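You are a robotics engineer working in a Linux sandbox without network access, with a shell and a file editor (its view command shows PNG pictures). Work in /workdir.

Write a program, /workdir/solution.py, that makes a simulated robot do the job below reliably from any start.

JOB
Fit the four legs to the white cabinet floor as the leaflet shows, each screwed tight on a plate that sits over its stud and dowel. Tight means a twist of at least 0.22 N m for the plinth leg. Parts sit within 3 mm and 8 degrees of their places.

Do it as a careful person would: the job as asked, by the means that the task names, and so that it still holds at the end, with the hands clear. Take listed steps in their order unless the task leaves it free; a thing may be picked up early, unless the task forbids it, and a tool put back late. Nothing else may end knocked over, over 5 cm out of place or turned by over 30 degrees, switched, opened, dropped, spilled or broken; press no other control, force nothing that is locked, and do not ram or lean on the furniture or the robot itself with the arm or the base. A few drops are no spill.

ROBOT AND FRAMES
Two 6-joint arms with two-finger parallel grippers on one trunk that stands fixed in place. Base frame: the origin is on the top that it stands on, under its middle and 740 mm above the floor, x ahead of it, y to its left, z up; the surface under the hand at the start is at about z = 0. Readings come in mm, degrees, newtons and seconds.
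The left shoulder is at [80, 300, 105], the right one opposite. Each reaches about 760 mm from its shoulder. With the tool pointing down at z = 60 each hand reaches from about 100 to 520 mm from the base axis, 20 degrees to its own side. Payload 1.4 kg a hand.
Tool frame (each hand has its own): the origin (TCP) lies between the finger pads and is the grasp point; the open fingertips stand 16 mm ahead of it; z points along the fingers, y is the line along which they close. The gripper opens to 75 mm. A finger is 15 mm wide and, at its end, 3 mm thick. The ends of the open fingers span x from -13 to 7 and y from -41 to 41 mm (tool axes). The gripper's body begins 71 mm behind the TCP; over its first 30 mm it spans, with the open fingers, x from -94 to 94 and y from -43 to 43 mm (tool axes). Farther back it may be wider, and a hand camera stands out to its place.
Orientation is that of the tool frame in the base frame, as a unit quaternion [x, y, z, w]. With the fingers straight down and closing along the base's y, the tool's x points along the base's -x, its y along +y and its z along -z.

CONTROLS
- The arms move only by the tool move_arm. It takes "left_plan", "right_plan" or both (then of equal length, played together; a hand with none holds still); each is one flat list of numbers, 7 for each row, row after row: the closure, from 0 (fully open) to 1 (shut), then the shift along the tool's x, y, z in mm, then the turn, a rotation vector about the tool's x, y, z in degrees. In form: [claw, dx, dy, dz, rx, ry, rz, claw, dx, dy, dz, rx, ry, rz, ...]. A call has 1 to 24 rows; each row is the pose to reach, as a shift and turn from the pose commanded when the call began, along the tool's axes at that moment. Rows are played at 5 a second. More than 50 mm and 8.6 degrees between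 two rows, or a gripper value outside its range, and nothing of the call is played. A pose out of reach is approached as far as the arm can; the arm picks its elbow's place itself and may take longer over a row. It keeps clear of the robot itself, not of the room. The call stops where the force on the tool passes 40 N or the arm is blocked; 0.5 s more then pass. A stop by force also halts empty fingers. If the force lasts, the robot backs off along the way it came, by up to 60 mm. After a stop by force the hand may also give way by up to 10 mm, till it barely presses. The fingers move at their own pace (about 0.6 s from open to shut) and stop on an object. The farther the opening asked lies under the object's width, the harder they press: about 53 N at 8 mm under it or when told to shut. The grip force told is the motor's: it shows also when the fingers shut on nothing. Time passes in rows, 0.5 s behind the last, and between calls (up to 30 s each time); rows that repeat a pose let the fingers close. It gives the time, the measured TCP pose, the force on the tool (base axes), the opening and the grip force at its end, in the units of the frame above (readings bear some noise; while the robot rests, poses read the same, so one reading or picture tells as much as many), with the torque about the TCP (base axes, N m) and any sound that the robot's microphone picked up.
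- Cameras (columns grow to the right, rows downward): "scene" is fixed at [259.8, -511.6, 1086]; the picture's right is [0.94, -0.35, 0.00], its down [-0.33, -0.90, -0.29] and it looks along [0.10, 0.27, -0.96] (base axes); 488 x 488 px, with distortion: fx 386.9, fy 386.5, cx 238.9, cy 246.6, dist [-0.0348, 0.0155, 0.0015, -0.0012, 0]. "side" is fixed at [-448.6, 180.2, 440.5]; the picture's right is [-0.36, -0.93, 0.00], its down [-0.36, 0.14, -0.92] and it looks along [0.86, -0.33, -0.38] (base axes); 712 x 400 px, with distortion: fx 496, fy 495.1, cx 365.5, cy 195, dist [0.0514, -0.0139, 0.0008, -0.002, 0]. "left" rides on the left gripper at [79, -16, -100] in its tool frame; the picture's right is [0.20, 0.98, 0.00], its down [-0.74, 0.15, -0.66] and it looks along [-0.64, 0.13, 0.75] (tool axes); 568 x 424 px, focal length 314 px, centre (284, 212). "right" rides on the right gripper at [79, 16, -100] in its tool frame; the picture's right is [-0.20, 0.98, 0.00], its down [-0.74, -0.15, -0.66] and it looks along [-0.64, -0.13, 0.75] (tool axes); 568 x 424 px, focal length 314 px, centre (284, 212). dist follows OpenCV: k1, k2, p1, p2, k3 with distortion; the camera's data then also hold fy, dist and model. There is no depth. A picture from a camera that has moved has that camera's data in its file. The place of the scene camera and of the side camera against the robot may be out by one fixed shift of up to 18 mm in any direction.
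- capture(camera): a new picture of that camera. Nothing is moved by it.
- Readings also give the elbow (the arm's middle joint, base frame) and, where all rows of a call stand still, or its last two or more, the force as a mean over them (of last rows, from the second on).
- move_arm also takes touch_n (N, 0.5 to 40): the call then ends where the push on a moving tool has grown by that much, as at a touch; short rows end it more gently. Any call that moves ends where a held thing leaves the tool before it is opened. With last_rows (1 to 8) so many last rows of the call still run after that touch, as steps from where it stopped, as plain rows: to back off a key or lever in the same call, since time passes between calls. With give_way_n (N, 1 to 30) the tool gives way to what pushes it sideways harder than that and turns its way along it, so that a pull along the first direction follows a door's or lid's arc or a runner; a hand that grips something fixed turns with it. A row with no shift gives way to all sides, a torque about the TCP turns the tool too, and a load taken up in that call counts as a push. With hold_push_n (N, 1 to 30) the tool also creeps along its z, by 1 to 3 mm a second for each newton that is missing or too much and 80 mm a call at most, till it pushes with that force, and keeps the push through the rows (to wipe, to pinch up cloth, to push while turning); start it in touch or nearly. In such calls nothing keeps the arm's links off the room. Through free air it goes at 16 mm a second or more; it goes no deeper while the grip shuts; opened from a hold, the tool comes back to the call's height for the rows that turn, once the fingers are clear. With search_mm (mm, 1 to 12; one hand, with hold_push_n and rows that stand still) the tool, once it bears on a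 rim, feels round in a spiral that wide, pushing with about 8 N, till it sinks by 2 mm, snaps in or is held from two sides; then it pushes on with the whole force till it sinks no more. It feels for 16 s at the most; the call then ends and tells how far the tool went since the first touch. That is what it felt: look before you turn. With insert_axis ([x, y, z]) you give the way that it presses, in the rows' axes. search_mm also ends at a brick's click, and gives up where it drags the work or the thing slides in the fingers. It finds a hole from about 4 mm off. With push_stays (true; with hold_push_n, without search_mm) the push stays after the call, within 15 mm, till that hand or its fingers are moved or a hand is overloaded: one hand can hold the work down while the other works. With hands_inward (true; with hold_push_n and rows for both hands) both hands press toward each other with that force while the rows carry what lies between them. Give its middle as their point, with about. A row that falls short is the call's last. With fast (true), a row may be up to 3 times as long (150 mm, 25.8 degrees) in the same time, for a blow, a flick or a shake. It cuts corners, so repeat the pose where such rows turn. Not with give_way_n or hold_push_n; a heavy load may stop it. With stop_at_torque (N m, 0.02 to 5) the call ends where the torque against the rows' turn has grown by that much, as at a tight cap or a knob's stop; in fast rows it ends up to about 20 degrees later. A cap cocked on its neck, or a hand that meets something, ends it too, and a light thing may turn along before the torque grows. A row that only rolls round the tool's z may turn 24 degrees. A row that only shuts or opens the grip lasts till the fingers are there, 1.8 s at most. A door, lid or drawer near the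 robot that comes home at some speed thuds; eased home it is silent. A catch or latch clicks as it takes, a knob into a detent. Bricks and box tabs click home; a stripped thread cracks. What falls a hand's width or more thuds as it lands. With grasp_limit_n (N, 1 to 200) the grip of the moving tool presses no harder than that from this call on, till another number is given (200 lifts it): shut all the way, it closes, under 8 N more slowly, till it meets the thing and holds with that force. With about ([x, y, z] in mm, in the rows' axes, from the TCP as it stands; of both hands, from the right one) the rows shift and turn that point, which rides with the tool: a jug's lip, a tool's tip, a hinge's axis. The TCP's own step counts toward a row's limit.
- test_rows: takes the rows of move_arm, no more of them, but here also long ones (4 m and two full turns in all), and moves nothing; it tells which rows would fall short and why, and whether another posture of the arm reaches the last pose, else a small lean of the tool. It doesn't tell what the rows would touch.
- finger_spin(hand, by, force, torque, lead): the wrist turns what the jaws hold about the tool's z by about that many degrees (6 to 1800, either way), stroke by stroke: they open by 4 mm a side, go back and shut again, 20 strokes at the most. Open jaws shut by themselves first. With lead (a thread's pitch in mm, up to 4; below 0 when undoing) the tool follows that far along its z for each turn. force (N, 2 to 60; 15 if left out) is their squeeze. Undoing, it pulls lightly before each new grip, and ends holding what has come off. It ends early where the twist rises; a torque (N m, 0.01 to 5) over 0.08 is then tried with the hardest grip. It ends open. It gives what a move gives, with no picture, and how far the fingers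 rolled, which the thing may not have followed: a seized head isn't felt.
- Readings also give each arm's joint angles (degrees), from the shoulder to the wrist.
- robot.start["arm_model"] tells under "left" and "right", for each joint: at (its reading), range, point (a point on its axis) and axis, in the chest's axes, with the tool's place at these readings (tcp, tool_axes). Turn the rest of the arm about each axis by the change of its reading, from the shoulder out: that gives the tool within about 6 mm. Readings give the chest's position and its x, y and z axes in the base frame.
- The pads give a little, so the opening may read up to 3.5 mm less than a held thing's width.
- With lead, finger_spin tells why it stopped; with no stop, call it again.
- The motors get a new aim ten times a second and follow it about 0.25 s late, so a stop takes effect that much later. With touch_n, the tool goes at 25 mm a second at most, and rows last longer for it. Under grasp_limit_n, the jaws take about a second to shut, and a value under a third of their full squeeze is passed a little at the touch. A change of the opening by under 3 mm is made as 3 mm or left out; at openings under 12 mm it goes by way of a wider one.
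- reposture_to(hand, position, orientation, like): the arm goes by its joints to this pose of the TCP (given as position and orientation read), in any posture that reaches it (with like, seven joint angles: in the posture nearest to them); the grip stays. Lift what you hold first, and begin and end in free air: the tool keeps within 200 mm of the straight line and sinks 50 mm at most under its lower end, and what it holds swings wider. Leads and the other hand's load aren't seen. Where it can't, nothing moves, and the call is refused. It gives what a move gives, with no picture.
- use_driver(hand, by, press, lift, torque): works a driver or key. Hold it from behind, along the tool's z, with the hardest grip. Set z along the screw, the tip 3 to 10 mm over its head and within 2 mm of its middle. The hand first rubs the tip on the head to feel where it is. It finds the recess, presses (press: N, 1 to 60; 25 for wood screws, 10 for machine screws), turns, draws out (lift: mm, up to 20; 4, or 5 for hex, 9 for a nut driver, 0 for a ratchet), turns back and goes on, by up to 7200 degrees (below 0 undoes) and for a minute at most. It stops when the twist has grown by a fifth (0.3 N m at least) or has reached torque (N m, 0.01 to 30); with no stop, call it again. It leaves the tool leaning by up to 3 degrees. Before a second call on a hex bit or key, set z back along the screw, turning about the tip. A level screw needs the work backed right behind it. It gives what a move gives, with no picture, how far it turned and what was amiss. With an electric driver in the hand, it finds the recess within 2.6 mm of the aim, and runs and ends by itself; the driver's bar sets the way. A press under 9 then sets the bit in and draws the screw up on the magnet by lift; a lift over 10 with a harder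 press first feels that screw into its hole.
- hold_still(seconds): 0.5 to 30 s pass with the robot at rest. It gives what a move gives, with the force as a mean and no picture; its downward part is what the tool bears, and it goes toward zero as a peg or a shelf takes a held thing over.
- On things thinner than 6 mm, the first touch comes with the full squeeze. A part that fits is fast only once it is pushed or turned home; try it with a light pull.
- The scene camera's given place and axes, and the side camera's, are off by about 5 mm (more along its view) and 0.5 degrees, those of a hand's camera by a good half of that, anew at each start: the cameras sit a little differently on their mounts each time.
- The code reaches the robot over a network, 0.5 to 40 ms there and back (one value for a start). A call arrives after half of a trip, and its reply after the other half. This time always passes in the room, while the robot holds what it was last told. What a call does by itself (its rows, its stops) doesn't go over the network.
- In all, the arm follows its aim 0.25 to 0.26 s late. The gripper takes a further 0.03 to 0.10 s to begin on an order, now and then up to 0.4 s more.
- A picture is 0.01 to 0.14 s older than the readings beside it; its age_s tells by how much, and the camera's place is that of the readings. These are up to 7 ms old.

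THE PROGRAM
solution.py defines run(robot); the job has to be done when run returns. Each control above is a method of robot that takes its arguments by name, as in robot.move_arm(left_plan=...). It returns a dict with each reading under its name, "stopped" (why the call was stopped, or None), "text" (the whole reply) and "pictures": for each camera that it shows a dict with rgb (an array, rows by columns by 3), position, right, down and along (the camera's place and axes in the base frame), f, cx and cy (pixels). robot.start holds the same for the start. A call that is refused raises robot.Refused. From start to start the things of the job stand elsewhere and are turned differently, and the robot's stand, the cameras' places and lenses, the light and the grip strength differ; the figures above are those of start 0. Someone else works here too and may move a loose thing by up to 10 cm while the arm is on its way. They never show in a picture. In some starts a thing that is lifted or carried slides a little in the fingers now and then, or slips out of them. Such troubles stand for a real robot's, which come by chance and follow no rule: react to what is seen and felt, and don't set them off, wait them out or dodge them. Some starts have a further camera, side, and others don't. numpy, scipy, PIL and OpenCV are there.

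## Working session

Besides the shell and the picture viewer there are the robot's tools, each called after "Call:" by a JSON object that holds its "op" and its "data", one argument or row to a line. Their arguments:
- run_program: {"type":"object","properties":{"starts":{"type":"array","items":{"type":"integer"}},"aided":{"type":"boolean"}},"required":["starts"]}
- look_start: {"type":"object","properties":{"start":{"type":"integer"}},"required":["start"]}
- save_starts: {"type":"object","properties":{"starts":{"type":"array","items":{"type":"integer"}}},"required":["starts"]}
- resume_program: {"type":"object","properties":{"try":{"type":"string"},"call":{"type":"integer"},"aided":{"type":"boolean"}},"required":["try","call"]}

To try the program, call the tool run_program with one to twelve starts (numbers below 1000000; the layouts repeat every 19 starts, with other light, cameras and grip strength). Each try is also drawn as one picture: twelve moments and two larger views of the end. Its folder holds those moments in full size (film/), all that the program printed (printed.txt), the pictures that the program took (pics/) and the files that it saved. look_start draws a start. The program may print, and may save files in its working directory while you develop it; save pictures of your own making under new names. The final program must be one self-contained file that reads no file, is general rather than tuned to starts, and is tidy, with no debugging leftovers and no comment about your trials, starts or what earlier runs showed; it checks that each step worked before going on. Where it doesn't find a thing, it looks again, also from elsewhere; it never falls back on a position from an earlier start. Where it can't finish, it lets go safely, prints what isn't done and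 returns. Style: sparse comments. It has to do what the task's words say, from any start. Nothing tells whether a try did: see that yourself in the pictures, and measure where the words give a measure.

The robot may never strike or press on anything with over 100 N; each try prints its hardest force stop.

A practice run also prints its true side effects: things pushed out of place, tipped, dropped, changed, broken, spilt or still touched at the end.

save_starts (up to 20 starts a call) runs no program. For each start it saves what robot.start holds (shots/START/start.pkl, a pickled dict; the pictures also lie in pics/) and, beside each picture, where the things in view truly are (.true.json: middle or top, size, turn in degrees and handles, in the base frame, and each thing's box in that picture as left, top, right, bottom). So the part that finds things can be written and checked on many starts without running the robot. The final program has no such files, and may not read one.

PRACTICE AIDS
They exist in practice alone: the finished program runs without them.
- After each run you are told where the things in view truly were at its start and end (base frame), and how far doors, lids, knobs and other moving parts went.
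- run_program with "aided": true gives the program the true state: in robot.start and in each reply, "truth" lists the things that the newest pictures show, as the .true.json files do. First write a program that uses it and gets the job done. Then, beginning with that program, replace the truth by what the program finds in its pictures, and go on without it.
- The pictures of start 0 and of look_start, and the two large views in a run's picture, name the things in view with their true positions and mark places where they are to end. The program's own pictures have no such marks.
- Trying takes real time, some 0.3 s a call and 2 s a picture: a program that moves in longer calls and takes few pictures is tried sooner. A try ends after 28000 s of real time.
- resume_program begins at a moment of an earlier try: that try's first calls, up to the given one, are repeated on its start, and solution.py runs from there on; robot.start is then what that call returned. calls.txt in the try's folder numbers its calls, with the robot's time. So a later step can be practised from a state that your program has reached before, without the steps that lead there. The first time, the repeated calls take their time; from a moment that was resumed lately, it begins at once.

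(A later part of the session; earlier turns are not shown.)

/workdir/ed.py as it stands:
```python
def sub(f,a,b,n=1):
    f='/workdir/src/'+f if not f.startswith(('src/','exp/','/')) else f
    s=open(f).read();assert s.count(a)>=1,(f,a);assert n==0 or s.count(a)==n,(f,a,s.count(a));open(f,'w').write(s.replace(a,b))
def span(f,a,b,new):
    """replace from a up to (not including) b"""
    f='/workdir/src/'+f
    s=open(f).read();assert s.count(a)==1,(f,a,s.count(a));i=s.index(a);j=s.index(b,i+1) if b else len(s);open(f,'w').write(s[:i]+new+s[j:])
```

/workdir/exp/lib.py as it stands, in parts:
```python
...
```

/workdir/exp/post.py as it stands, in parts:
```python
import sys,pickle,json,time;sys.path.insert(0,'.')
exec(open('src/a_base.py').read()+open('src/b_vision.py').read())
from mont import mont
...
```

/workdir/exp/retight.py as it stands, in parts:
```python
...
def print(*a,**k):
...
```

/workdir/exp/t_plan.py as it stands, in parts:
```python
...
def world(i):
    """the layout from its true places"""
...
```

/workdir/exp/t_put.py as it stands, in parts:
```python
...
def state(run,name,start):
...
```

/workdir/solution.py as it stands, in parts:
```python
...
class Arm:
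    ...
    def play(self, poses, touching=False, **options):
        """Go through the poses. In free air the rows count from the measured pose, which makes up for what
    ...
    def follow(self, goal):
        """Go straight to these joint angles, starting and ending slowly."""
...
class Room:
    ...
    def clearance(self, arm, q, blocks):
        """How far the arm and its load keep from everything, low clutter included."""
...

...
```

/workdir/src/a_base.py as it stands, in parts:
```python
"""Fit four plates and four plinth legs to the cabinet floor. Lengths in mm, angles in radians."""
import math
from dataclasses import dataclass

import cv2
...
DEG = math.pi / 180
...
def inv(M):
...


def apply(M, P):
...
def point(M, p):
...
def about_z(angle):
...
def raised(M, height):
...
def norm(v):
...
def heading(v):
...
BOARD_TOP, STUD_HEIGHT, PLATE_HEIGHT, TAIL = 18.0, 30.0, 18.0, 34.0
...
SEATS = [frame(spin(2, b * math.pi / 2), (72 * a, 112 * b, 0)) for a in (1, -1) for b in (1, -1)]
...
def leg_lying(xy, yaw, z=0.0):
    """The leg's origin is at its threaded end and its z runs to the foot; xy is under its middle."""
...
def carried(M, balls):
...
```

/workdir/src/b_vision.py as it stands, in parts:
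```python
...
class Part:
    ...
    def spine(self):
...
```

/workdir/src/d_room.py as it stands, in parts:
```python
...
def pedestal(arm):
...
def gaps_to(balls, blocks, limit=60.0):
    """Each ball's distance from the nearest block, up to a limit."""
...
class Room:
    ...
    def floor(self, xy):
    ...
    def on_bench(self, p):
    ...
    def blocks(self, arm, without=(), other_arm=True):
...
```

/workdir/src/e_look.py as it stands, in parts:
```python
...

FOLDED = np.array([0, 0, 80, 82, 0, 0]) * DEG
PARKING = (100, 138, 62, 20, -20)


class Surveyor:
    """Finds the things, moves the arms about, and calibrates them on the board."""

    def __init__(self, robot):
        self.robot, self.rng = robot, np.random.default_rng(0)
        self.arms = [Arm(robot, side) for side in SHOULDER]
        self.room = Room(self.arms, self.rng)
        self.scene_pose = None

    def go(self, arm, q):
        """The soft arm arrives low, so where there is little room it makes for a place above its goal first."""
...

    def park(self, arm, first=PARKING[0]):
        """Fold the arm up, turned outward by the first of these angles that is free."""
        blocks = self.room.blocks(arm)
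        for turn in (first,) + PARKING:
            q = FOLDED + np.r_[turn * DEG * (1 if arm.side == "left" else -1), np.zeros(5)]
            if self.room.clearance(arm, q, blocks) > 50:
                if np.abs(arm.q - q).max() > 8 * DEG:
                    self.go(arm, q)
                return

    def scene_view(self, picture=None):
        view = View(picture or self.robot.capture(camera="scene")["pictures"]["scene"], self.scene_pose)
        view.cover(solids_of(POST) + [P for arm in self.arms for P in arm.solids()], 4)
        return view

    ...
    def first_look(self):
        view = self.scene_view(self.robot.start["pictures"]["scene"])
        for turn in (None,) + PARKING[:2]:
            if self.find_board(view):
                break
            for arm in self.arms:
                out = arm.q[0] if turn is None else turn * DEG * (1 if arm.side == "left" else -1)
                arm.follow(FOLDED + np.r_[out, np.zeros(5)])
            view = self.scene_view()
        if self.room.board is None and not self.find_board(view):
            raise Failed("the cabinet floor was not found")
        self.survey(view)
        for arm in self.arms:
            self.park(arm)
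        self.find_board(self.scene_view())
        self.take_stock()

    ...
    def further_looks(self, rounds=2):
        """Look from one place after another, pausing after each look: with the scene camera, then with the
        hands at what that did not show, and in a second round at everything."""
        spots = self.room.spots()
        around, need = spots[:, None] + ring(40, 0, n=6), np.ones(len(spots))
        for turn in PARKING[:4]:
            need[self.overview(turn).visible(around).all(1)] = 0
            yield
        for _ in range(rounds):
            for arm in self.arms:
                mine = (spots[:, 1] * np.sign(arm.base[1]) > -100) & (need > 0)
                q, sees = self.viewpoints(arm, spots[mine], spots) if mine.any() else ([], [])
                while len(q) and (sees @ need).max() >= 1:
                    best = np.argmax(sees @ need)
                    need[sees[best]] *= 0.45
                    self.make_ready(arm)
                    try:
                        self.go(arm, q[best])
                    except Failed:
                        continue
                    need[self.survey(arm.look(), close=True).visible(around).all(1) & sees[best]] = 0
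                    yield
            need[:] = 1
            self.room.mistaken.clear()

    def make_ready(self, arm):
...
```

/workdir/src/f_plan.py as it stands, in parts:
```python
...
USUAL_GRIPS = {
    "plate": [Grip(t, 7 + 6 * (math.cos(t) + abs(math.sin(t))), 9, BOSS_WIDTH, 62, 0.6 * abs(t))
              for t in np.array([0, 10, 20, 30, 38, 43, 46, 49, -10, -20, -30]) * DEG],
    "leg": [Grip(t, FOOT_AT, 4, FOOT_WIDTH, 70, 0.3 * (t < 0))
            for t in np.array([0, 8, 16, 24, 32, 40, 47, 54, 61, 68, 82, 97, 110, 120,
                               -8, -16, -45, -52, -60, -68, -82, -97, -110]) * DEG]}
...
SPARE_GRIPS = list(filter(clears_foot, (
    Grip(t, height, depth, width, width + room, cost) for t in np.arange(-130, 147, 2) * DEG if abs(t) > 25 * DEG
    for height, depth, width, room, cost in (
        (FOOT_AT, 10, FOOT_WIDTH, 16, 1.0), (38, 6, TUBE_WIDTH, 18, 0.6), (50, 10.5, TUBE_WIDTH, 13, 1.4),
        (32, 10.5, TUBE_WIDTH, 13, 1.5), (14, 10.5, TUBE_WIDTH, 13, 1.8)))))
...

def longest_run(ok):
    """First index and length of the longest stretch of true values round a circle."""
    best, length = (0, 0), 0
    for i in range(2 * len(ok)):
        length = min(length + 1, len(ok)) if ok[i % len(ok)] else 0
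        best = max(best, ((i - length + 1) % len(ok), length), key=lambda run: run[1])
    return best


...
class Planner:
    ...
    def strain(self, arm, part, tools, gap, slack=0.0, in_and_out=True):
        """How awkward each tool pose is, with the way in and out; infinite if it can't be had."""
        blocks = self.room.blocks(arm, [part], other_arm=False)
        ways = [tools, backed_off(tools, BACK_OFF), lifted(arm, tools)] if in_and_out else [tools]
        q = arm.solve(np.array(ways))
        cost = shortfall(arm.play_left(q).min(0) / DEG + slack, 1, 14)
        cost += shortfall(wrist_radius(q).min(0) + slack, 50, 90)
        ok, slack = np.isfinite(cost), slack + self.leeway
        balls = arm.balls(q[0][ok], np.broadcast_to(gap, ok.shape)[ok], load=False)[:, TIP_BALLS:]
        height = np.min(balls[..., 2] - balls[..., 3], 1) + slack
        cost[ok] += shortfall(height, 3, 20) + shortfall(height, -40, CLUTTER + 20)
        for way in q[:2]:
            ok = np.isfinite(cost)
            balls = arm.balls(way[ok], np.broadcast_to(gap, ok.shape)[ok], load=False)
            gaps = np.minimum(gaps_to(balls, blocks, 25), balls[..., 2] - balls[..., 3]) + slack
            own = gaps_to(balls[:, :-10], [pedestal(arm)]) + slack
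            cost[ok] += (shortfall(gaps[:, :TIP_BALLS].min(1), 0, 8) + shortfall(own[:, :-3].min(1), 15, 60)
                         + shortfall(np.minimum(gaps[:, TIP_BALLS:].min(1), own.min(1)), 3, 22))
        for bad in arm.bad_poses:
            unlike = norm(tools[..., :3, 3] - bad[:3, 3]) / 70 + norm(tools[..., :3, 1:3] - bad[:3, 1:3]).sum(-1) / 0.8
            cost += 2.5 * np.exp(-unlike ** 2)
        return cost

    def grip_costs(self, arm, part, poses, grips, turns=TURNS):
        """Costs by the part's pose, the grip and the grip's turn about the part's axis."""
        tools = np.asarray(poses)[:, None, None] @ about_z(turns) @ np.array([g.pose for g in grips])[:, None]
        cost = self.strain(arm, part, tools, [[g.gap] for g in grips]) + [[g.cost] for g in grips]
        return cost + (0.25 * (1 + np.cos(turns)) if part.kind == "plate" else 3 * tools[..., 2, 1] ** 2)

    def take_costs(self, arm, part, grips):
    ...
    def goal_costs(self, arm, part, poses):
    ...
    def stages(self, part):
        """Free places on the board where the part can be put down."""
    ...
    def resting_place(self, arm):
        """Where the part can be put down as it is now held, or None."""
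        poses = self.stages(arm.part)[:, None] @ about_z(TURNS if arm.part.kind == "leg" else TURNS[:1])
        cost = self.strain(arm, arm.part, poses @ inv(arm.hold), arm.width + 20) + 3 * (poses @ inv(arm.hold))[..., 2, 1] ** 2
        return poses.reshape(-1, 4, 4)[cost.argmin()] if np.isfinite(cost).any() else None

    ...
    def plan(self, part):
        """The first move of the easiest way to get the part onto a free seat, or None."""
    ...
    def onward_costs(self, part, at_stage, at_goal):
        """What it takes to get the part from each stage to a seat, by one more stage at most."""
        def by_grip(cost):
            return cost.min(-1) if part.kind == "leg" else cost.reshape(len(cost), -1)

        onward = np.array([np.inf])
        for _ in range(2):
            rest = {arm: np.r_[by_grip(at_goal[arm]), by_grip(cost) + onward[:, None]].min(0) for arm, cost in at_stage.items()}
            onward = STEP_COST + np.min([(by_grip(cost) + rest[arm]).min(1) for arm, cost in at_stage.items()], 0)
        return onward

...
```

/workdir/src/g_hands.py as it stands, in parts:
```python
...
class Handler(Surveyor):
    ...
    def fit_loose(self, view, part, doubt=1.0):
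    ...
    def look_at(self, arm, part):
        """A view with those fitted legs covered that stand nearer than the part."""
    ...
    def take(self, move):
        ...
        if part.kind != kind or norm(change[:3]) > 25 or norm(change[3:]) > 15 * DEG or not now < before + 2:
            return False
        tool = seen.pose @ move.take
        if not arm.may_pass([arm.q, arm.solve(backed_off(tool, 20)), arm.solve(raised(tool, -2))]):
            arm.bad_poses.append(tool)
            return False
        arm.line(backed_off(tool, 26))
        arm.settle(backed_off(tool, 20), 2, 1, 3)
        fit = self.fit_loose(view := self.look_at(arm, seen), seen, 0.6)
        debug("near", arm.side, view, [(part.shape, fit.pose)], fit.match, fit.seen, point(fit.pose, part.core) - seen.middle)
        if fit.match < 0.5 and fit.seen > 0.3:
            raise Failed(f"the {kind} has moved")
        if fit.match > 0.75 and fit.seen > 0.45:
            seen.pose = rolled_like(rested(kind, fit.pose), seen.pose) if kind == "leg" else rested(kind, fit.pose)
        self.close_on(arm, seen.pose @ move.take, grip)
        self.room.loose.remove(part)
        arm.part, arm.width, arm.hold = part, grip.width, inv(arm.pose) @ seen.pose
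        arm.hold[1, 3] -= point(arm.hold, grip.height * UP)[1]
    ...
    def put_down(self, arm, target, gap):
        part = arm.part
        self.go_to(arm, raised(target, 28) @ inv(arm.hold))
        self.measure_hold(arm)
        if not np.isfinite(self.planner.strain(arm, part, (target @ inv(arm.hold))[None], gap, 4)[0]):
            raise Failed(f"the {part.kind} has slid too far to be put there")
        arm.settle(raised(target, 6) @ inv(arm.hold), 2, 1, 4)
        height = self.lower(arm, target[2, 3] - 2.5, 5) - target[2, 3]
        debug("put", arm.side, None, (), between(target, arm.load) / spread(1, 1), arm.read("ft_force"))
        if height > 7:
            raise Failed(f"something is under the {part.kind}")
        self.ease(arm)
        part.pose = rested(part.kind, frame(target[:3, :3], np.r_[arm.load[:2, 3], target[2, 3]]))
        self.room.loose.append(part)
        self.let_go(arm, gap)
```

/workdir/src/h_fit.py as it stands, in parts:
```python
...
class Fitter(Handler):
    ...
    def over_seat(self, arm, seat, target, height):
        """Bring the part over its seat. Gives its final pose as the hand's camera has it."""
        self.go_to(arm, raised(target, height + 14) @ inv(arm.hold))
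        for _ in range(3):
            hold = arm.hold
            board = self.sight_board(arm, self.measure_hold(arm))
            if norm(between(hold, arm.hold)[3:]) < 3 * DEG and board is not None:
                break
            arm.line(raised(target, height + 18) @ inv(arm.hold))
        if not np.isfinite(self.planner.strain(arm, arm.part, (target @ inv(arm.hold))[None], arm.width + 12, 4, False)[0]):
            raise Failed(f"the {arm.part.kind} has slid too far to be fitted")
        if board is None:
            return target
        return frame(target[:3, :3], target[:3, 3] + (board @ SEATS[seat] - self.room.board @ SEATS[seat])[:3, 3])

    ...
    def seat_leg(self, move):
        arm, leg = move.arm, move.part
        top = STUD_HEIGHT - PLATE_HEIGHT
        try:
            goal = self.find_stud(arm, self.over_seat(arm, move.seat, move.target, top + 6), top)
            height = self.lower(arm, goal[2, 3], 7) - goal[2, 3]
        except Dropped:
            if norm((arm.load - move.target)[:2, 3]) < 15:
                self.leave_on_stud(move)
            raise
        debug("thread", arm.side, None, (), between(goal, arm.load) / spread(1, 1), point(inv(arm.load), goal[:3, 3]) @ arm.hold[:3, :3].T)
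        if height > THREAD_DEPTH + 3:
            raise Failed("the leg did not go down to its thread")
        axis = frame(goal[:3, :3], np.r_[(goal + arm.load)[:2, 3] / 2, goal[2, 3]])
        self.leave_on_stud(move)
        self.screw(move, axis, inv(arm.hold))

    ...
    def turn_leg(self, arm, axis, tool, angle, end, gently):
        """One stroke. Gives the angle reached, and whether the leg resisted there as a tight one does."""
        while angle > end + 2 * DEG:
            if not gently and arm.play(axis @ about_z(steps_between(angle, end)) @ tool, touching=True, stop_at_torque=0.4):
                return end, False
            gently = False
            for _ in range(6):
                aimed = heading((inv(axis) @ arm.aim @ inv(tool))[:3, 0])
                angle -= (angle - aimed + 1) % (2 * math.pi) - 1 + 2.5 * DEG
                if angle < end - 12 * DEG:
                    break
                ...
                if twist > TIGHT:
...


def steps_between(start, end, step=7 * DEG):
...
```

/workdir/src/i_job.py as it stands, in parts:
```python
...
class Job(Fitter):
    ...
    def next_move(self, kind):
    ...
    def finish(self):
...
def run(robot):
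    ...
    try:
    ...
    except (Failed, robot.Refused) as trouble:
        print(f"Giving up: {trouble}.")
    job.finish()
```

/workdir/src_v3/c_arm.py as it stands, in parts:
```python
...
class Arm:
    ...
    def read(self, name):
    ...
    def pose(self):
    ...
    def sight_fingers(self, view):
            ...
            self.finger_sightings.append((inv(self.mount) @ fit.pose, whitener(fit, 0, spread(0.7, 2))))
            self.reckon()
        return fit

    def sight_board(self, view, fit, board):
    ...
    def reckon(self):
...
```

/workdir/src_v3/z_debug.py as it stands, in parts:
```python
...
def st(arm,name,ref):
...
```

```bash
cd /workdir && grep -E "survey|MOVE|>>|locate|tight|check|grip|DROP|STOP.*blocked|stroke" runs/031_start4/log.txt | cut -c1-150| head -70
```

```text
0 survey  [('leg', 517.0, -515.0, np.float64(0.78))]
1 survey  [('leg', 517.0, -515.0, np.float64(0.78)), ('leg', 220.0, 533.0, 0.72)]
2 survey  [('leg', 517.0, -515.0, np.float64(0.78)), ('leg', 220.0, 533.0, 0.72)]
3 survey  [('leg', 517.0, -515.0, np.float64(0.78)), ('leg', 220.0, 533.0, 0.72)]
4 survey  [('leg', 517.0, -515.0, np.float64(0.78)), ('leg', 220.0, 533.0, 0.72), ('leg', 328.0, 129.0, 0.79)]
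 MOVE left leg [328. 129.  60.] cost 4.6 tilt 8 h 77 seat 0 [376. 131.  36.] t 964.70
5 locate left leg 0.91 1.00 [-0.1   0.14 -0.83] [ 1.   17.02]
 grip left 46.80 [ 0.22  0.33 -0.2  -0.01 -0.01 -0.1 ] [ 0.02  0.34 -0.26 -0.1  -0.22  0.  ] [0.5 0.1 0.4]
 stroke left 393.00 180.00 33.00
>> Trying again: test: interrupted.
16 survey  [('leg', 517.0, -515.0, np.float64(0.78)), ('leg', 220.0, 533.0, 0.72)]
 MOVE left leg [376. 131.  78.] cost 1.6 tilt 8 h 77 seat 0 [376. 131.  36.] t 1137.20
17 check left 0.97 1.00 [-0.5   1.11  2.43  0.11  0.36 -0.  ]
 grip left 47.10 [ 0.15 -1.18 -0.73 -0.3   0.   -0.29] [-0.07 -0.48 -0.82 -0.35 -0.37  0.05] [ 3.9 -3.2  2. ]
 stroke left 396.00 180.00 36.00
 STOP left stopped in row 22 (left hand): the arm was blocked;  1154.30 [-1.3  0.3 -0.4] [ 0.09  0.21 -0.03] q [-30.5  15.3  87.7  76.    9.3  85.4] [
 STOP left stopped in row 24 (left hand): the arm was blocked;  1179.20 [ 0.6 -0.3  0.7] [0.14 0.36 0.03] q [-30.5  16.2  86.3  74.2   8.   66.6] [376
 tight left 771.01 73.42 [-0.11  0.02  0.76] 1241.60
 tight left 778.51 7.50 [0.83 1.17 0.85] 1253.70
18 check left 0.87 1.00 [-0.16 -1.08 -0.78 -0.02  0.3  -0.  ]
 MOVE left leg [220. 533.  20.] cost 7.7 tilt 68 h 77 seat None [ 302. -101.   18.] t 1257.70
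19 locate left leg 0.86 0.91 [-6.7   4.14 -0.64] [ 0.17 12.58]
 grip left 47.10 [ 0.03  0.73  0.22 -0.03  0.06  0.08] [0.32 0.72 0.5  0.06 0.   0.09] [ 1.8  2.  -0.7]
 MOVE right leg [ 305. -105.   60.] cost 4.7 tilt 8 h 77 seat 3 [230. -92.  36.] t 1299.10
23 locate right leg 0.91 1.00 [-2.69  0.12 -0.88] [ 1.   17.12]
 grip right 47.10 [-0.23  0.49  0.73  0.07 -0.24 -0.04] [-0.72  0.42  0.09 -0.29  0.13 -0.09] [0.3 0.7 1. ]
 DROP right [ 0.4  -0.08  4.24]
>> Trying again: test: dropped over the stud.
29 survey  [('leg', 517.0, -515.0, np.float64(0.78))]
 MOVE right leg [230. -92.  78.] cost 1.7 tilt 8 h 77 seat 3 [230. -92.  36.] t 1355.40
30 check right 0.93 1.00 [-0.58  1.05  4.93  0.29  0.08 -0.  ]
 grip right 46.50 [ 0.09 -0.6  -0.14 -0.08  0.25 -0.06] [-0.21 -0.39 -0.06 -0.24  0.26 -0.13] [1.  0.1 0.1]
 stroke right 405.00 180.00 45.00
 tight right 1094.46 59.46 [-0.01  0.39  0.7 ] 1475.50
 tight right 1099.46 5.00 [ 0.61 -0.19  0.74] 1485.40
31 check right 0.89 1.00 [0.27 0.56 0.35 0.31 0.17 0.  ]
 MOVE right leg [ 517. -515.   20.] cost 11.1 tilt 110 h 77 seat None [206. -34.  33.] t 1489.40
32 locate right leg 0.74 0.57 [-2.61 -7.62 -5.55] [0.12 9.48]
 grip right 46.80 [-0.23  1.23 -1.77  0.13  0.26  0.08] [-0.24  0.93 -2.07  0.13  0.26  0.08] [ 1.5 -0.9  1.5]
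>> Trying again: the leg slipped out of the right hand.
35 survey  [('leg', 492.0, -524.0, 0.76)]
 MOVE right leg [ 492. -524.   20.] cost 11.1 tilt 110 h 77 seat None [206. -34.  33.] t 1518.90
36 locate right leg 0.81 0.54 [-5.86 -7.32 -2.44] [ 0.07 14.98]
 grip right 47.10 [ 0.37 -0.8   0.14  0.15 -0.04  0.02] [ 0.56 -1.11 -0.47  0.2   0.   -0.22] [-6.5  3.6  0.1]
 MOVE left leg [243. -12.  38.] cost 8.1 tilt 68 h 77 seat None [233. -20.  18.] t 1556.10
40 locate left leg 0.96 0.79 [-1.64 -1.09  0.98] [ 0.11 34.42]
 grip left 47.10 [-0.36  0.1  -0.97 -0.05  0.09 -0.02] [-0.06 -0.61 -1.4  -0.39  0.12  0.14] [ 1.8 -1.9  1. ]
 MOVE right leg [234. -23.  60.] cost 5.0 tilt 16 h 77 seat 1 [374. -93.  36.] t 1599.60
44 locate right leg 0.92 1.00 [-1.38  2.7   0.48] [ 1.   18.48]
 grip right 46.50 [-0.8  -0.13 -1.54 -0.19  0.23 -0.01] [-0.94 -1.23  0.16 -0.11 -0.09 -0.29] [-1.  -0.4 -0.1]
 DROP right [-0.81 -0.44  4.02]
>> Trying again: test: dropped over the stud.
50 survey  [('leg', 348.0, -58.0, 0.39)]
 MOVE right leg [374. -93.  78.] cost 2.0 tilt 16 h 77 seat 1 [374. -93.  36.] t 1658.50
51 check right 0.20 1.00 [ 3.72 -4.99 -2.04 -0.12 -0.04 -0.  ]
>> Trying again: the leg is not seen on its stud.
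52 survey  [('leg', 348.0, -58.0, 0.39)]
 MOVE right leg [374. -93.  78.] cost 2.3 tilt 16 h 77 seat 1 [374. -93.  36.] t 1676.30
53 check right 0.14 1.00 [ 0.74  7.12 -0.28  0.52 -0.17 -0.  ]
>> Trying again: the leg is not seen on its stud.
54 survey  [('leg', 348.0, -58.0, 0.41)]
55 survey  [('leg', 348.0, -58.0, 0.41)]
56 survey  [('leg', 348.0, -58.0, 0.41)]
57 survey  [('leg', 348.0, -58.0, 0.41)]
58 survey  [('leg', 348.0, -58.0, 0.41)]
59 survey  [('leg', 348.0, -58.0, 0.41)]
60 survey  [('leg', 348.0, -58.0, 0.41)]
61 survey  [('leg', 348.0, -58.0, 0.41)]
62 survey  [('leg', 348.0, -58.0, 0.41)]
63 survey  [('leg', 348.0, -58.0, 0.42)]
```

```bash
cd /workdir; grep -E "survey|MOVE|>>|locate|check|grip|DROP|MEET" runs/031_start4/log.txt | cut -c1-150| sed -n '68,200p' | awk '{k=$0; sub(/^[0-9]+ /,"",k); if(k!=p) print; p=k}' | head -50; ls runs/031_start4/s*.pkl
```

```text
70 survey  [('leg', 348.0, -58.0, 0.42)]
78 survey  [('leg', 348.0, -58.0, 0.51)]
 MOVE right leg [348. -58.  38.] cost 8.6 tilt 68 h 77 seat None [233.  60.  18.] t 1856.80
79 locate right leg 0.88 0.86 [-4.8   3.32  6.43] [-0.06 47.42]
 grip right 46.80 [ 0.75 -0.56 -0.6  -0.01 -0.2  -0.1 ] [ 1.05 -0.69 -0.1  -0.03 -0.54 -0.04] [ 0.  -0.5  0.6]
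 MOVE left leg [236.  63.  60.] cost 5.5 tilt 24 h 77 seat 1 [374. -93.  36.] t 1891.20
83 locate left leg 0.84 0.50 [-1.54 -0.62  0.92] [ 1.   18.92]
 grip left 46.50 [-0.28  0.19 -1.19  0.04 -0.06 -0.01] [-0.19  0.28 -1.26  0.1   0.03  0.05] [1.2 0.5 1.2]
 DROP left [ 0.87 -2.42  5.77]
>> Trying again: test: dropped over the stud.
89 survey  [('leg', 511.0, -50.0, 0.43)]
 MOVE left leg [374. -93.  78.] cost 2.5 tilt 24 h 77 seat 1 [374. -93.  36.] t 1950.40
90 check left 0.14 0.93 [ 1.45  4.49  1.86  0.89 -0.02 -0.  ]
>> Trying again: the leg is not seen on its stud.
91 survey  [('leg', 511.0, -50.0, 0.43)]
 MOVE left leg [374. -93.  78.] cost 3.5 tilt 24 h 77 seat 1 [374. -93.  36.] t 1966.10
92 check left 0.14 0.87 [-1.3   5.2  -2.01  0.41 -0.6  -0.  ]
>> Trying again: the leg is not seen on its stud.
93 survey  [('leg', 511.0, -50.0, 0.45)]
102 survey  [('leg', 511.0, -50.0, 0.53)]
132 survey  [('leg', 510.0, -40.0, 0.44)]
137 survey  [('leg', 510.0, -40.0, 0.44), ('leg', 8.0, -383.0, 0.3)]
139 survey  [('leg', 8.0, -383.0, 0.3), ('leg', 511.0, -51.0, 0.53)]
144 survey  [('leg', 8.0, -383.0, 0.3), ('leg', 511.0, -51.0, 0.53), ('leg', -55.0, -165.0, 0.31)]
>> Giving up: no further leg was found within reach.
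>> Not done: 1 leg(s) not fitted.
runs/031_start4/s0964.pkl
runs/031_start4/s1137.pkl
runs/031_start4/s1257.pkl
runs/031_start4/s1299.pkl
runs/031_start4/s1355.pkl
runs/031_start4/s1489.pkl
runs/031_start4/s1518.pkl
runs/031_start4/s1556.pkl
runs/031_start4/s1599.pkl
runs/031_start4/s1658.pkl
runs/031_start4/s1676.pkl
runs/031_start4/s1856.pkl
runs/031_start4/s1891.pkl
runs/031_start4/s1950.pkl
runs/031_start4/s1966.pkl
```

```bash
cd /workdir && python3 - <<'E'
import cv2,numpy as np
ims=[cv2.imread(f'/workdir/runs/031_start4/d{i:03d}.jpg') for i in (50,89,102,132)]
ims=[ims[0][200:600,250:700],ims[1][200:600,250:700]]+[cv2.resize(i,(536,400)) for i in ims[2:]]
cv2.imwrite('/workdir/v/a.png',np.hstack(ims))
E
cat > exp/t_leaf.py <<'E'
exec(open('/workdir/exp/t_put.py').read().split("if __name__")[0])
H=state('031_start4','s1966',4);P=H.planner;room=H.room;leg=room.loose[0];del room.fitted['leg'][1]
print(leg.pose.round(2),room.leaflet.round(2),apply(inv(room.leaflet),leg.spine()))
for P.leeway in (0,3,6,10,15):
  for arm in H.arms:
    u=P.take_costs(arm,leg,USUAL_GRIPS['leg']);s=P.take_costs(arm,leg,SPARE_GRIPS);g=SPARE_GRIPS[s.min(1).argmin()]
    print(P.leeway,arm.side,u.min(),s.min(),g.tilt/DEG,g.height)
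E
python3 exp/t_leaf.py
```

```text
[[  0.09   0.72   0.69 481.68]
 [ -0.09   0.69  -0.71 -19.54]
 [ -0.99   0.     0.13  14.75]
 [  0.     0.     0.     1.  ]] [[  0.98  -0.17   0.   544.46]
 [  0.17   0.98   0.   -39.25]
 [  0.     0.     1.     0.  ]
 [  0.     0.     0.     1.  ]] [[-52.86  22.09  16.06]
 [-41.79   5.65  18.67]
 [-30.71 -10.8   21.28]
 [-18.52 -28.89  24.15]]
0 left inf 0.6020923752743351 108.0 38
0 right inf 0.6643617052424979 -104.0 38
3 left 2.297265204424124 0.6003156675306639 108.0 38
3 right 2.297258940363857 0.6405839012241118 118.00000000000001 38
6 left 0.4006290024648953 0.6001014783115851 116.00000000000001 38
6 right 0.4006227384046283 0.6356698044550269 119.99999999999999 38
10 left 0.04260596185138879 0.6000487523146212 119.99999999999999 38
10 right 0.047979675831239146 0.632406137741169 119.99999999999999 38
15 left 1.0719875215912373e-05 0.6000341399853231 121.99999999999999 38
15 right 0.03223260601406773 0.6322326073429271 121.99999999999999 38
```

View /workdir/v/a.png

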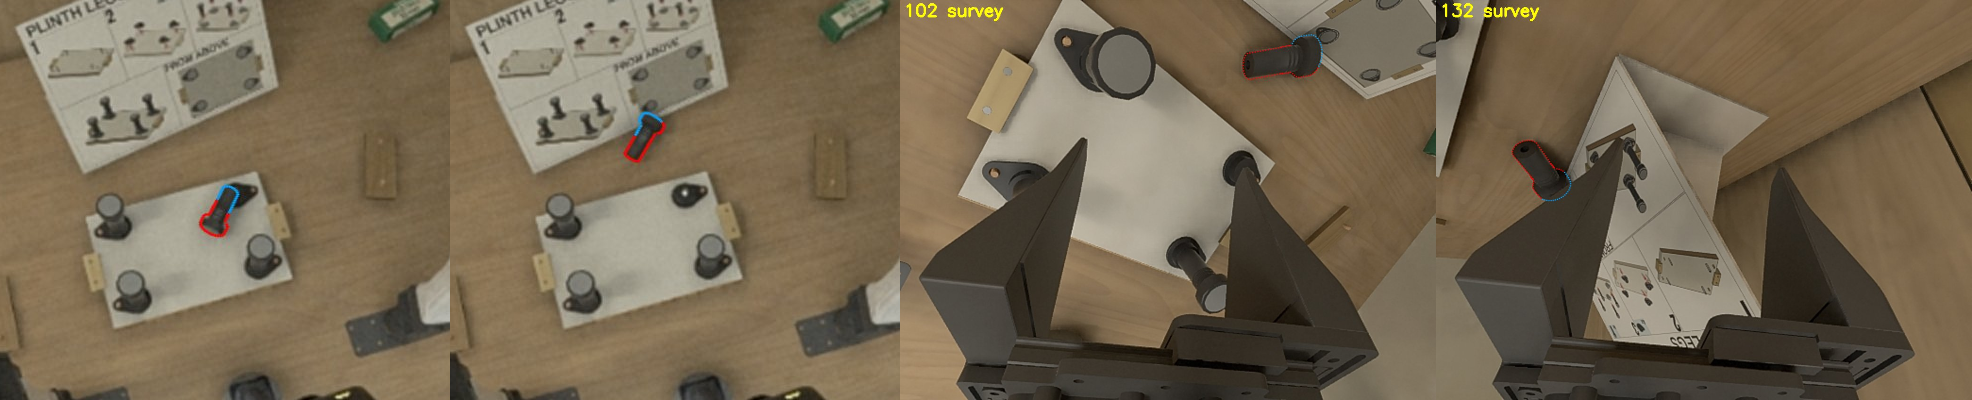

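```bash
cd /workdir && cat > exp/t_leaf.py <<'E'
exec(open('/workdir/exp/t_put.py').read().split("if __name__")[0])
H=state('031_start4','s1966',4);P=H.planner;room=H.room;leg=room.loose[0];del room.fitted['leg'][1]
print([len(a.bad_poses) for a in H.arms])
for P.leeway in (0,3,6):
  m=P.plan(leg);print(P.leeway,m and (m.arm.side,m.cost,m.grip.tilt/DEG,m.grip.height,m.target[:3,3]))
  seats,goals=P.goals('leg');st=P.stages(leg);us=USUAL_GRIPS['leg']
  ag={a:P.goal_costs(a,leg,goals) for a in H.arms};ast={a:P.grip_costs(a,leg,st,us) for a in H.arms};on=P.onward_costs(leg,ast,ag)
  print(len(st),[c.min() for c in ag.values()],'up',on[st[:,2,2]>.9].round(1),'lie',np.sort(on[st[:,2,2]<.9])[:10].round(1))
print(P.next_move('leg'))
E
python3 exp/t_leaf.py; grep -n "def next_move" -A9 src/i_job.py
```

```text
[5, 2]
0 ('right', np.float64(14.328909507734618), np.float64(-88.0), 38, array([339.35, -34.  ,  32.75]))
73 [np.float64(3.8921690136416602), np.float64(inf)] up [6.9 6.9 6.9 6.9 6.9 6.9 6.9 6.9 6.9 7.1 6.9 6.9 6.9] lie [9.9 9.9 9.9 9.9 9.9 9.9 9.9 9.9 9.9 9.9]
3 ('right', np.float64(13.912216280026046), np.float64(-68.0), 77.0, array([303.31,  59.07,  18.  ]))
73 [np.float64(3.8921690136416602), np.float64(inf)] up [6.9 6.9 6.9 6.9 6.9 6.9 6.9 6.9 6.9 7.1 6.9 6.9 6.9] lie [9.9 9.9 9.9 9.9 9.9 9.9 9.9 9.9 9.9 9.9]
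6 ('right', np.float64(11.825346948863759), np.float64(82.0), 77.0, array([233.31,  59.51,  18.  ]))
73 [np.float64(3.8921690136416602), np.float64(inf)] up [6.9 6.9 6.9 6.9 6.9 6.9 6.9 6.9 6.9 7.1 6.9 6.9 6.9] lie [9.9 9.9 9.9 9.9 9.9 9.9 9.9 9.9 9.9 9.9]
Move(cost=np.float64(14.328909507734618), arm=<__main__.Arm object at 0x7f685bd68a50>, part=Part(kind='leg', pose=array([[  0.09,   0.72,   0.69, 481.68],
       [ -0.09,   0.69,  -0.71, -19.54],
       [ -0.99,   0.  ,   0.13,  14.75],
       [  0.  ,   0.  ,   0.  ,   1.  ]]), score=0.4259016215801239, failures=0, tight=False), grip=Grip(tilt=np.float64(-1.53588974175501), height=38, depth=6, width=30.0, gap=48.0, cost=0.6), take=array([[ 0.03,  0.16,  0.99, -5.89],
       [ 0.01, -0.99,  0.16, -0.93],
       [ 1.  ,  0.  , -0.03, 39.21],
       [ 0.  ,  0.  ,  0.  ,  1.  ]]), target=array([[ -0.03,  -0.51,  -0.86, 339.35],
       [  0.2 ,  -0.85,   0.5 , -34.  ],
       [ -0.98,  -0.16,   0.13,  32.75],
       [  0.  ,   0.  ,   0.  ,   1.  ]]), seat=None)
23:    def next_move(self, kind):
24-        looks = self.further_looks()
25-        while not (move := self.planner.next_move(kind)):
26-            if next(looks, "none left"):
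27-                raise Failed(f"no further {kind} was found within reach")
28-        debug("MOVE", move.arm.side, None, (), kind, move.part.middle.round(), f"cost {move.cost:.1f} tilt {move.grip.tilt / DEG:.0f} h {move.grip.height:.0f} seat {move.seat}", move.target[:3, 3].round(), "t", max(a.reply["t"] for a in self.arms))
29-        save(self, "s%04d" % max(a.reply["t"] for a in self.arms))
30-        return move
31-
32-    def carry_out(self, move):
```

```bash
cd /workdir && python3 - <<'E'
from ed import *
span('f_plan.py','        for bad in arm.bad_poses:','    def grip_costs(','''        return cost

''')
sub('f_plan.py','''def longest_run(ok):''','''def reluctance(arm, tools):
    """A cost for tool poses like those in which something has gone wrong."""
    unlike = [norm(tools[..., :3, 3] - bad[:3, 3]) / 70 + norm(tools[..., :3, 1:3] - bad[:3, 1:3]).sum(-1) / 0.8
              for bad in arm.bad_poses]
    return 2.5 * np.exp(-np.square(unlike)).sum(0)


def longest_run(ok):''')
sub('f_plan.py','''        cost = self.strain(arm, part, tools, [[g.gap] for g in grips]) + [[g.cost] for g in grips]
''','''        cost = self.strain(arm, part, tools, [[g.gap] for g in grips]) + [[g.cost] for g in grips]
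        cost += reluctance(arm, tools)
''')
sub('f_plan.py','''        cost = self.strain(arm, arm.part, poses @ inv(arm.hold), arm.width + 20) + 3 * (poses @ inv(arm.hold))[..., 2, 1] ** 2
''','''        tools = poses @ inv(arm.hold)
        cost = self.strain(arm, arm.part, tools, arm.width + 20) + reluctance(arm, tools) + 3 * tools[..., 2, 1] ** 2
''')
E
cat > exp/t_fallen.py <<'E'
exec(open('/workdir/exp/t_plan.py').read().split("if __name__")[0])
rng=np.random.default_rng(int(sys.argv[2]));n=bad=0
for i in eval(sys.argv[1]):
    S=world(i);P=Planner(S.room);room=S.room;B=room.board
    for k in range(14):
        room.loose=[];room.fitted={'plate':{s:Part('plate',B@SEATS[s]) for s in range(4)},'leg':{}}
        for s in rng.permutation(4)[:rng.integers(1,4)]: room.fitted['leg'][s]=Part('leg',raised(B@SEATS[s],18),tight=True)
        while True:
            xy=B[:2,3]+rng.normal(0,(150,220));leg=Part('leg',leg_lying(xy,rng.uniform(0,7),room.floor(xy)))
            bl=room.blocks(S.arms[0],other_arm=False)+[pedestal(S.arms[0])];bl=[b for b in bl if b[2]!=65]+[pedestal(S.arms[1])]
            b=carried(leg.pose,leg.balls)+(0,0,2,0)
            if gaps_to(b,bl).min()>0 and room.on_bench(leg.middle) and xy[0]>-20: break
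        room.loose=[leg];m=P.next_move('leg');n+=1
        if m is None:
            bad+=1;P.leeway=6
            tk=[min(P.take_costs(a,leg,g).min() for g in (USUAL_GRIPS['leg'],SPARE_GRIPS)) for a in S.arms]
            gl=[P.goal_costs(a,leg,P.goals('leg')[1]).min() for a in S.arms]
            print(i,'NONE at',xy.round(),'local',point(inv(B),leg.middle)[:2].round(),'yaw',round(heading(leg.pose[:3,2])/DEG),'fitted',list(map(int,room.fitted['leg'])),'take',np.round(tk,1),'goal',np.round(gl,1),flush=True)
print(n,bad)
E
(python3 exp/t_fallen.py 'range(0,10)' 1 > /tmp/a.txt & python3 exp/t_fallen.py 'range(10,19)' 2 > /tmp/b.txt; wait); cat /tmp/a.txt /tmp/b.txt
```

```text
1 NONE at [753. 294.] local [431. 194.] yaw -117 fitted [0] take [inf inf] goal [1.7 1.7]
140 1
126 0
```

```bash
cd /workdir && cat > final.py <<'E'
import ast,glob,re,builtins,collections
text=''.join(open(f).read() for f in sorted(glob.glob('/workdir/src/[a-j]_*.py')))
def is_debug(n):
    if isinstance(n,ast.Expr) and isinstance(n.value,ast.Call) and getattr(n.value.func,'id','') in('debug','save'): return True
    return isinstance(n,ast.If) and not n.orelse and all(map(is_debug,n.body))
drop={k for n in ast.walk(ast.parse(text)) if isinstance(n,ast.stmt) and is_debug(n) for k in range(n.lineno,n.end_lineno+1)}
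text='\n'.join(l for k,l in enumerate(text.split('\n'),1) if k not in drop)
open('/workdir/solution.py','w').write(text)
tree=ast.parse(text)
for k,l in enumerate(text.split('\n'),1):
    if len(l)>120 or l!=l.rstrip(): print('long',k,len(l),l.strip()[:80])
words=collections.Counter(re.findall(r'\w+',text))
for n in ast.walk(tree):
    if isinstance(n,(ast.FunctionDef,ast.ClassDef)) and words[n.name]<2 and n.name not in('run','__post_init__'): print('unused',n.name)
    if isinstance(n,ast.FunctionDef):
        names=[x for x in ast.walk(n) if isinstance(x,ast.Name)]
        for v in ({x.id for x in names if isinstance(x.ctx,ast.Store)}|{a.arg for a in n.args.args})-{x.id for x in names if isinstance(x.ctx,ast.Load)}-{'_','self'}: print('unused local',n.name,v)
    if isinstance(n,ast.Attribute) and isinstance(n.ctx,ast.Store) and words[n.attr]<2: print('unused attr',n.attr)
for n in tree.body:
    if isinstance(n,ast.Assign):
        for x in ast.walk(n.targets[0]):
            if isinstance(x,ast.Name) and words[x.id]<2: print('unused global',x.id)
print(len(text.split('\n')),'lines',words['debug'],words['save'],words['open'],words['truth'])
E
python3 - <<'E'
import sys;sys.path.insert(0,'/workdir')
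from ed import *
sub('g_hands.py','        fit = self.fit_loose(view := self.look_at(arm, seen), seen, 0.6)\n','        view = self.look_at(arm, seen)\n        fit = self.fit_loose(view, seen, 0.6)\n')
sub('c_arm.py','''            self.reckon()
        return fit
''','''            self.reckon()
''')
E
python3 final.py
```

```text
long 1467 128 rest = {arm: np.r_[by_grip(at_goal[arm]), by_grip(cost) + onward[:, None]].min(0
long 1682 124 if not np.isfinite(self.planner.strain(arm, arm.part, (target @ inv(arm.hold))[N
long 1830 124 if not gently and arm.play(axis @ about_z(steps_between(angle, end)) @ tool, tou
unused local seat_leg leg
1930 lines 0 0 0 1
```

```bash
cd /workdir && python3 - <<'E'
from ed import *
sub('f_plan.py','''            rest = {arm: np.r_[by_grip(at_goal[arm]), by_grip(cost) + onward[:, None]].min(0) for arm, cost in at_stage.items()}
''','''            rest = {arm: np.r_[by_grip(at_goal[arm]), by_grip(cost) + onward[:, None]].min(0)
                    for arm, cost in at_stage.items()}
''')
sub('h_fit.py','''        if not np.isfinite(self.planner.strain(arm, arm.part, (target @ inv(arm.hold))[None], arm.width + 12, 4, False)[0]):
''','''        tool = target @ inv(arm.hold)
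        if np.isinf(self.planner.strain(arm, arm.part, tool[None], arm.width + 12, 4, in_and_out=False)[0]):
''')
sub('g_hands.py','if not np.isfinite(self.planner.strain(arm, part, (target','if np.isinf(self.planner.strain(arm, part, (target')
sub('h_fit.py','''            if not gently and arm.play(axis @ about_z(steps_between(angle, end)) @ tool, touching=True, stop_at_torque=0.4):
''','''            way = axis @ about_z(steps_between(angle, end)) @ tool
            if not gently and arm.play(way, touching=True, stop_at_torque=0.4):
''')
sub('h_fit.py','''        arm, leg = move.arm, move.part
        top = STUD_HEIGHT - PLATE_HEIGHT
''','''        arm, top = move.arm, STUD_HEIGHT - PLATE_HEIGHT
''')
span('e_look.py','    def park(','    def scene_view(','''    def park(self, arm, first=PARKING[0]):
        """Fold the arm up, turned outward by the first of these angles that it can get to."""
        blocks = self.room.blocks(arm)
        for turn in (first,) + PARKING:
            q = folded(arm, turn)
            with suppress(Failed):
                if self.room.clearance(arm, q, blocks) > 50:
                    if np.abs(arm.q - q).max() > 8 * DEG:
                        self.go(arm, q)
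                    return

''')
span('e_look.py','FOLDED = ','class Surveyor','''PARKING = np.array([100, 138, 62, 20, -20]).tolist()


def folded(arm, outward):
    return np.array([outward if arm.side == "left" else -outward, 0, 80, 82, 0, 0]) * DEG


'''.replace('np.array([100, 138, 62, 20, -20]).tolist()','(100, 138, 62, 20, -20)'))
sub('e_look.py','''                out = arm.q[0] if turn is None else turn * DEG * (1 if arm.side == "left" else -1)
                arm.follow(FOLDED + np.r_[out, np.zeros(5)])
''','''                arm.follow(np.r_[arm.q[0], folded(arm, 0)[1:]] if turn is None else folded(arm, turn))
''')
sub('e_look.py','''                    self.make_ready(arm)
                    try:
''','''                    try:
                        self.make_ready(arm)
''')
sub('a_base.py','import math\n','import math\nfrom contextlib import suppress\n')
sub('i_job.py','''        print(f"Giving up: {trouble}.")
    job.finish()
''','''        print(f"Giving up: {trouble}.")
    finally:
        job.finish()
''')
E
python3 final.py && cp solution.py sol_v4_final.py && ./mk.sh exp/full.py && echo built
```

```text
1937 lines 0 0 0 1
built
```

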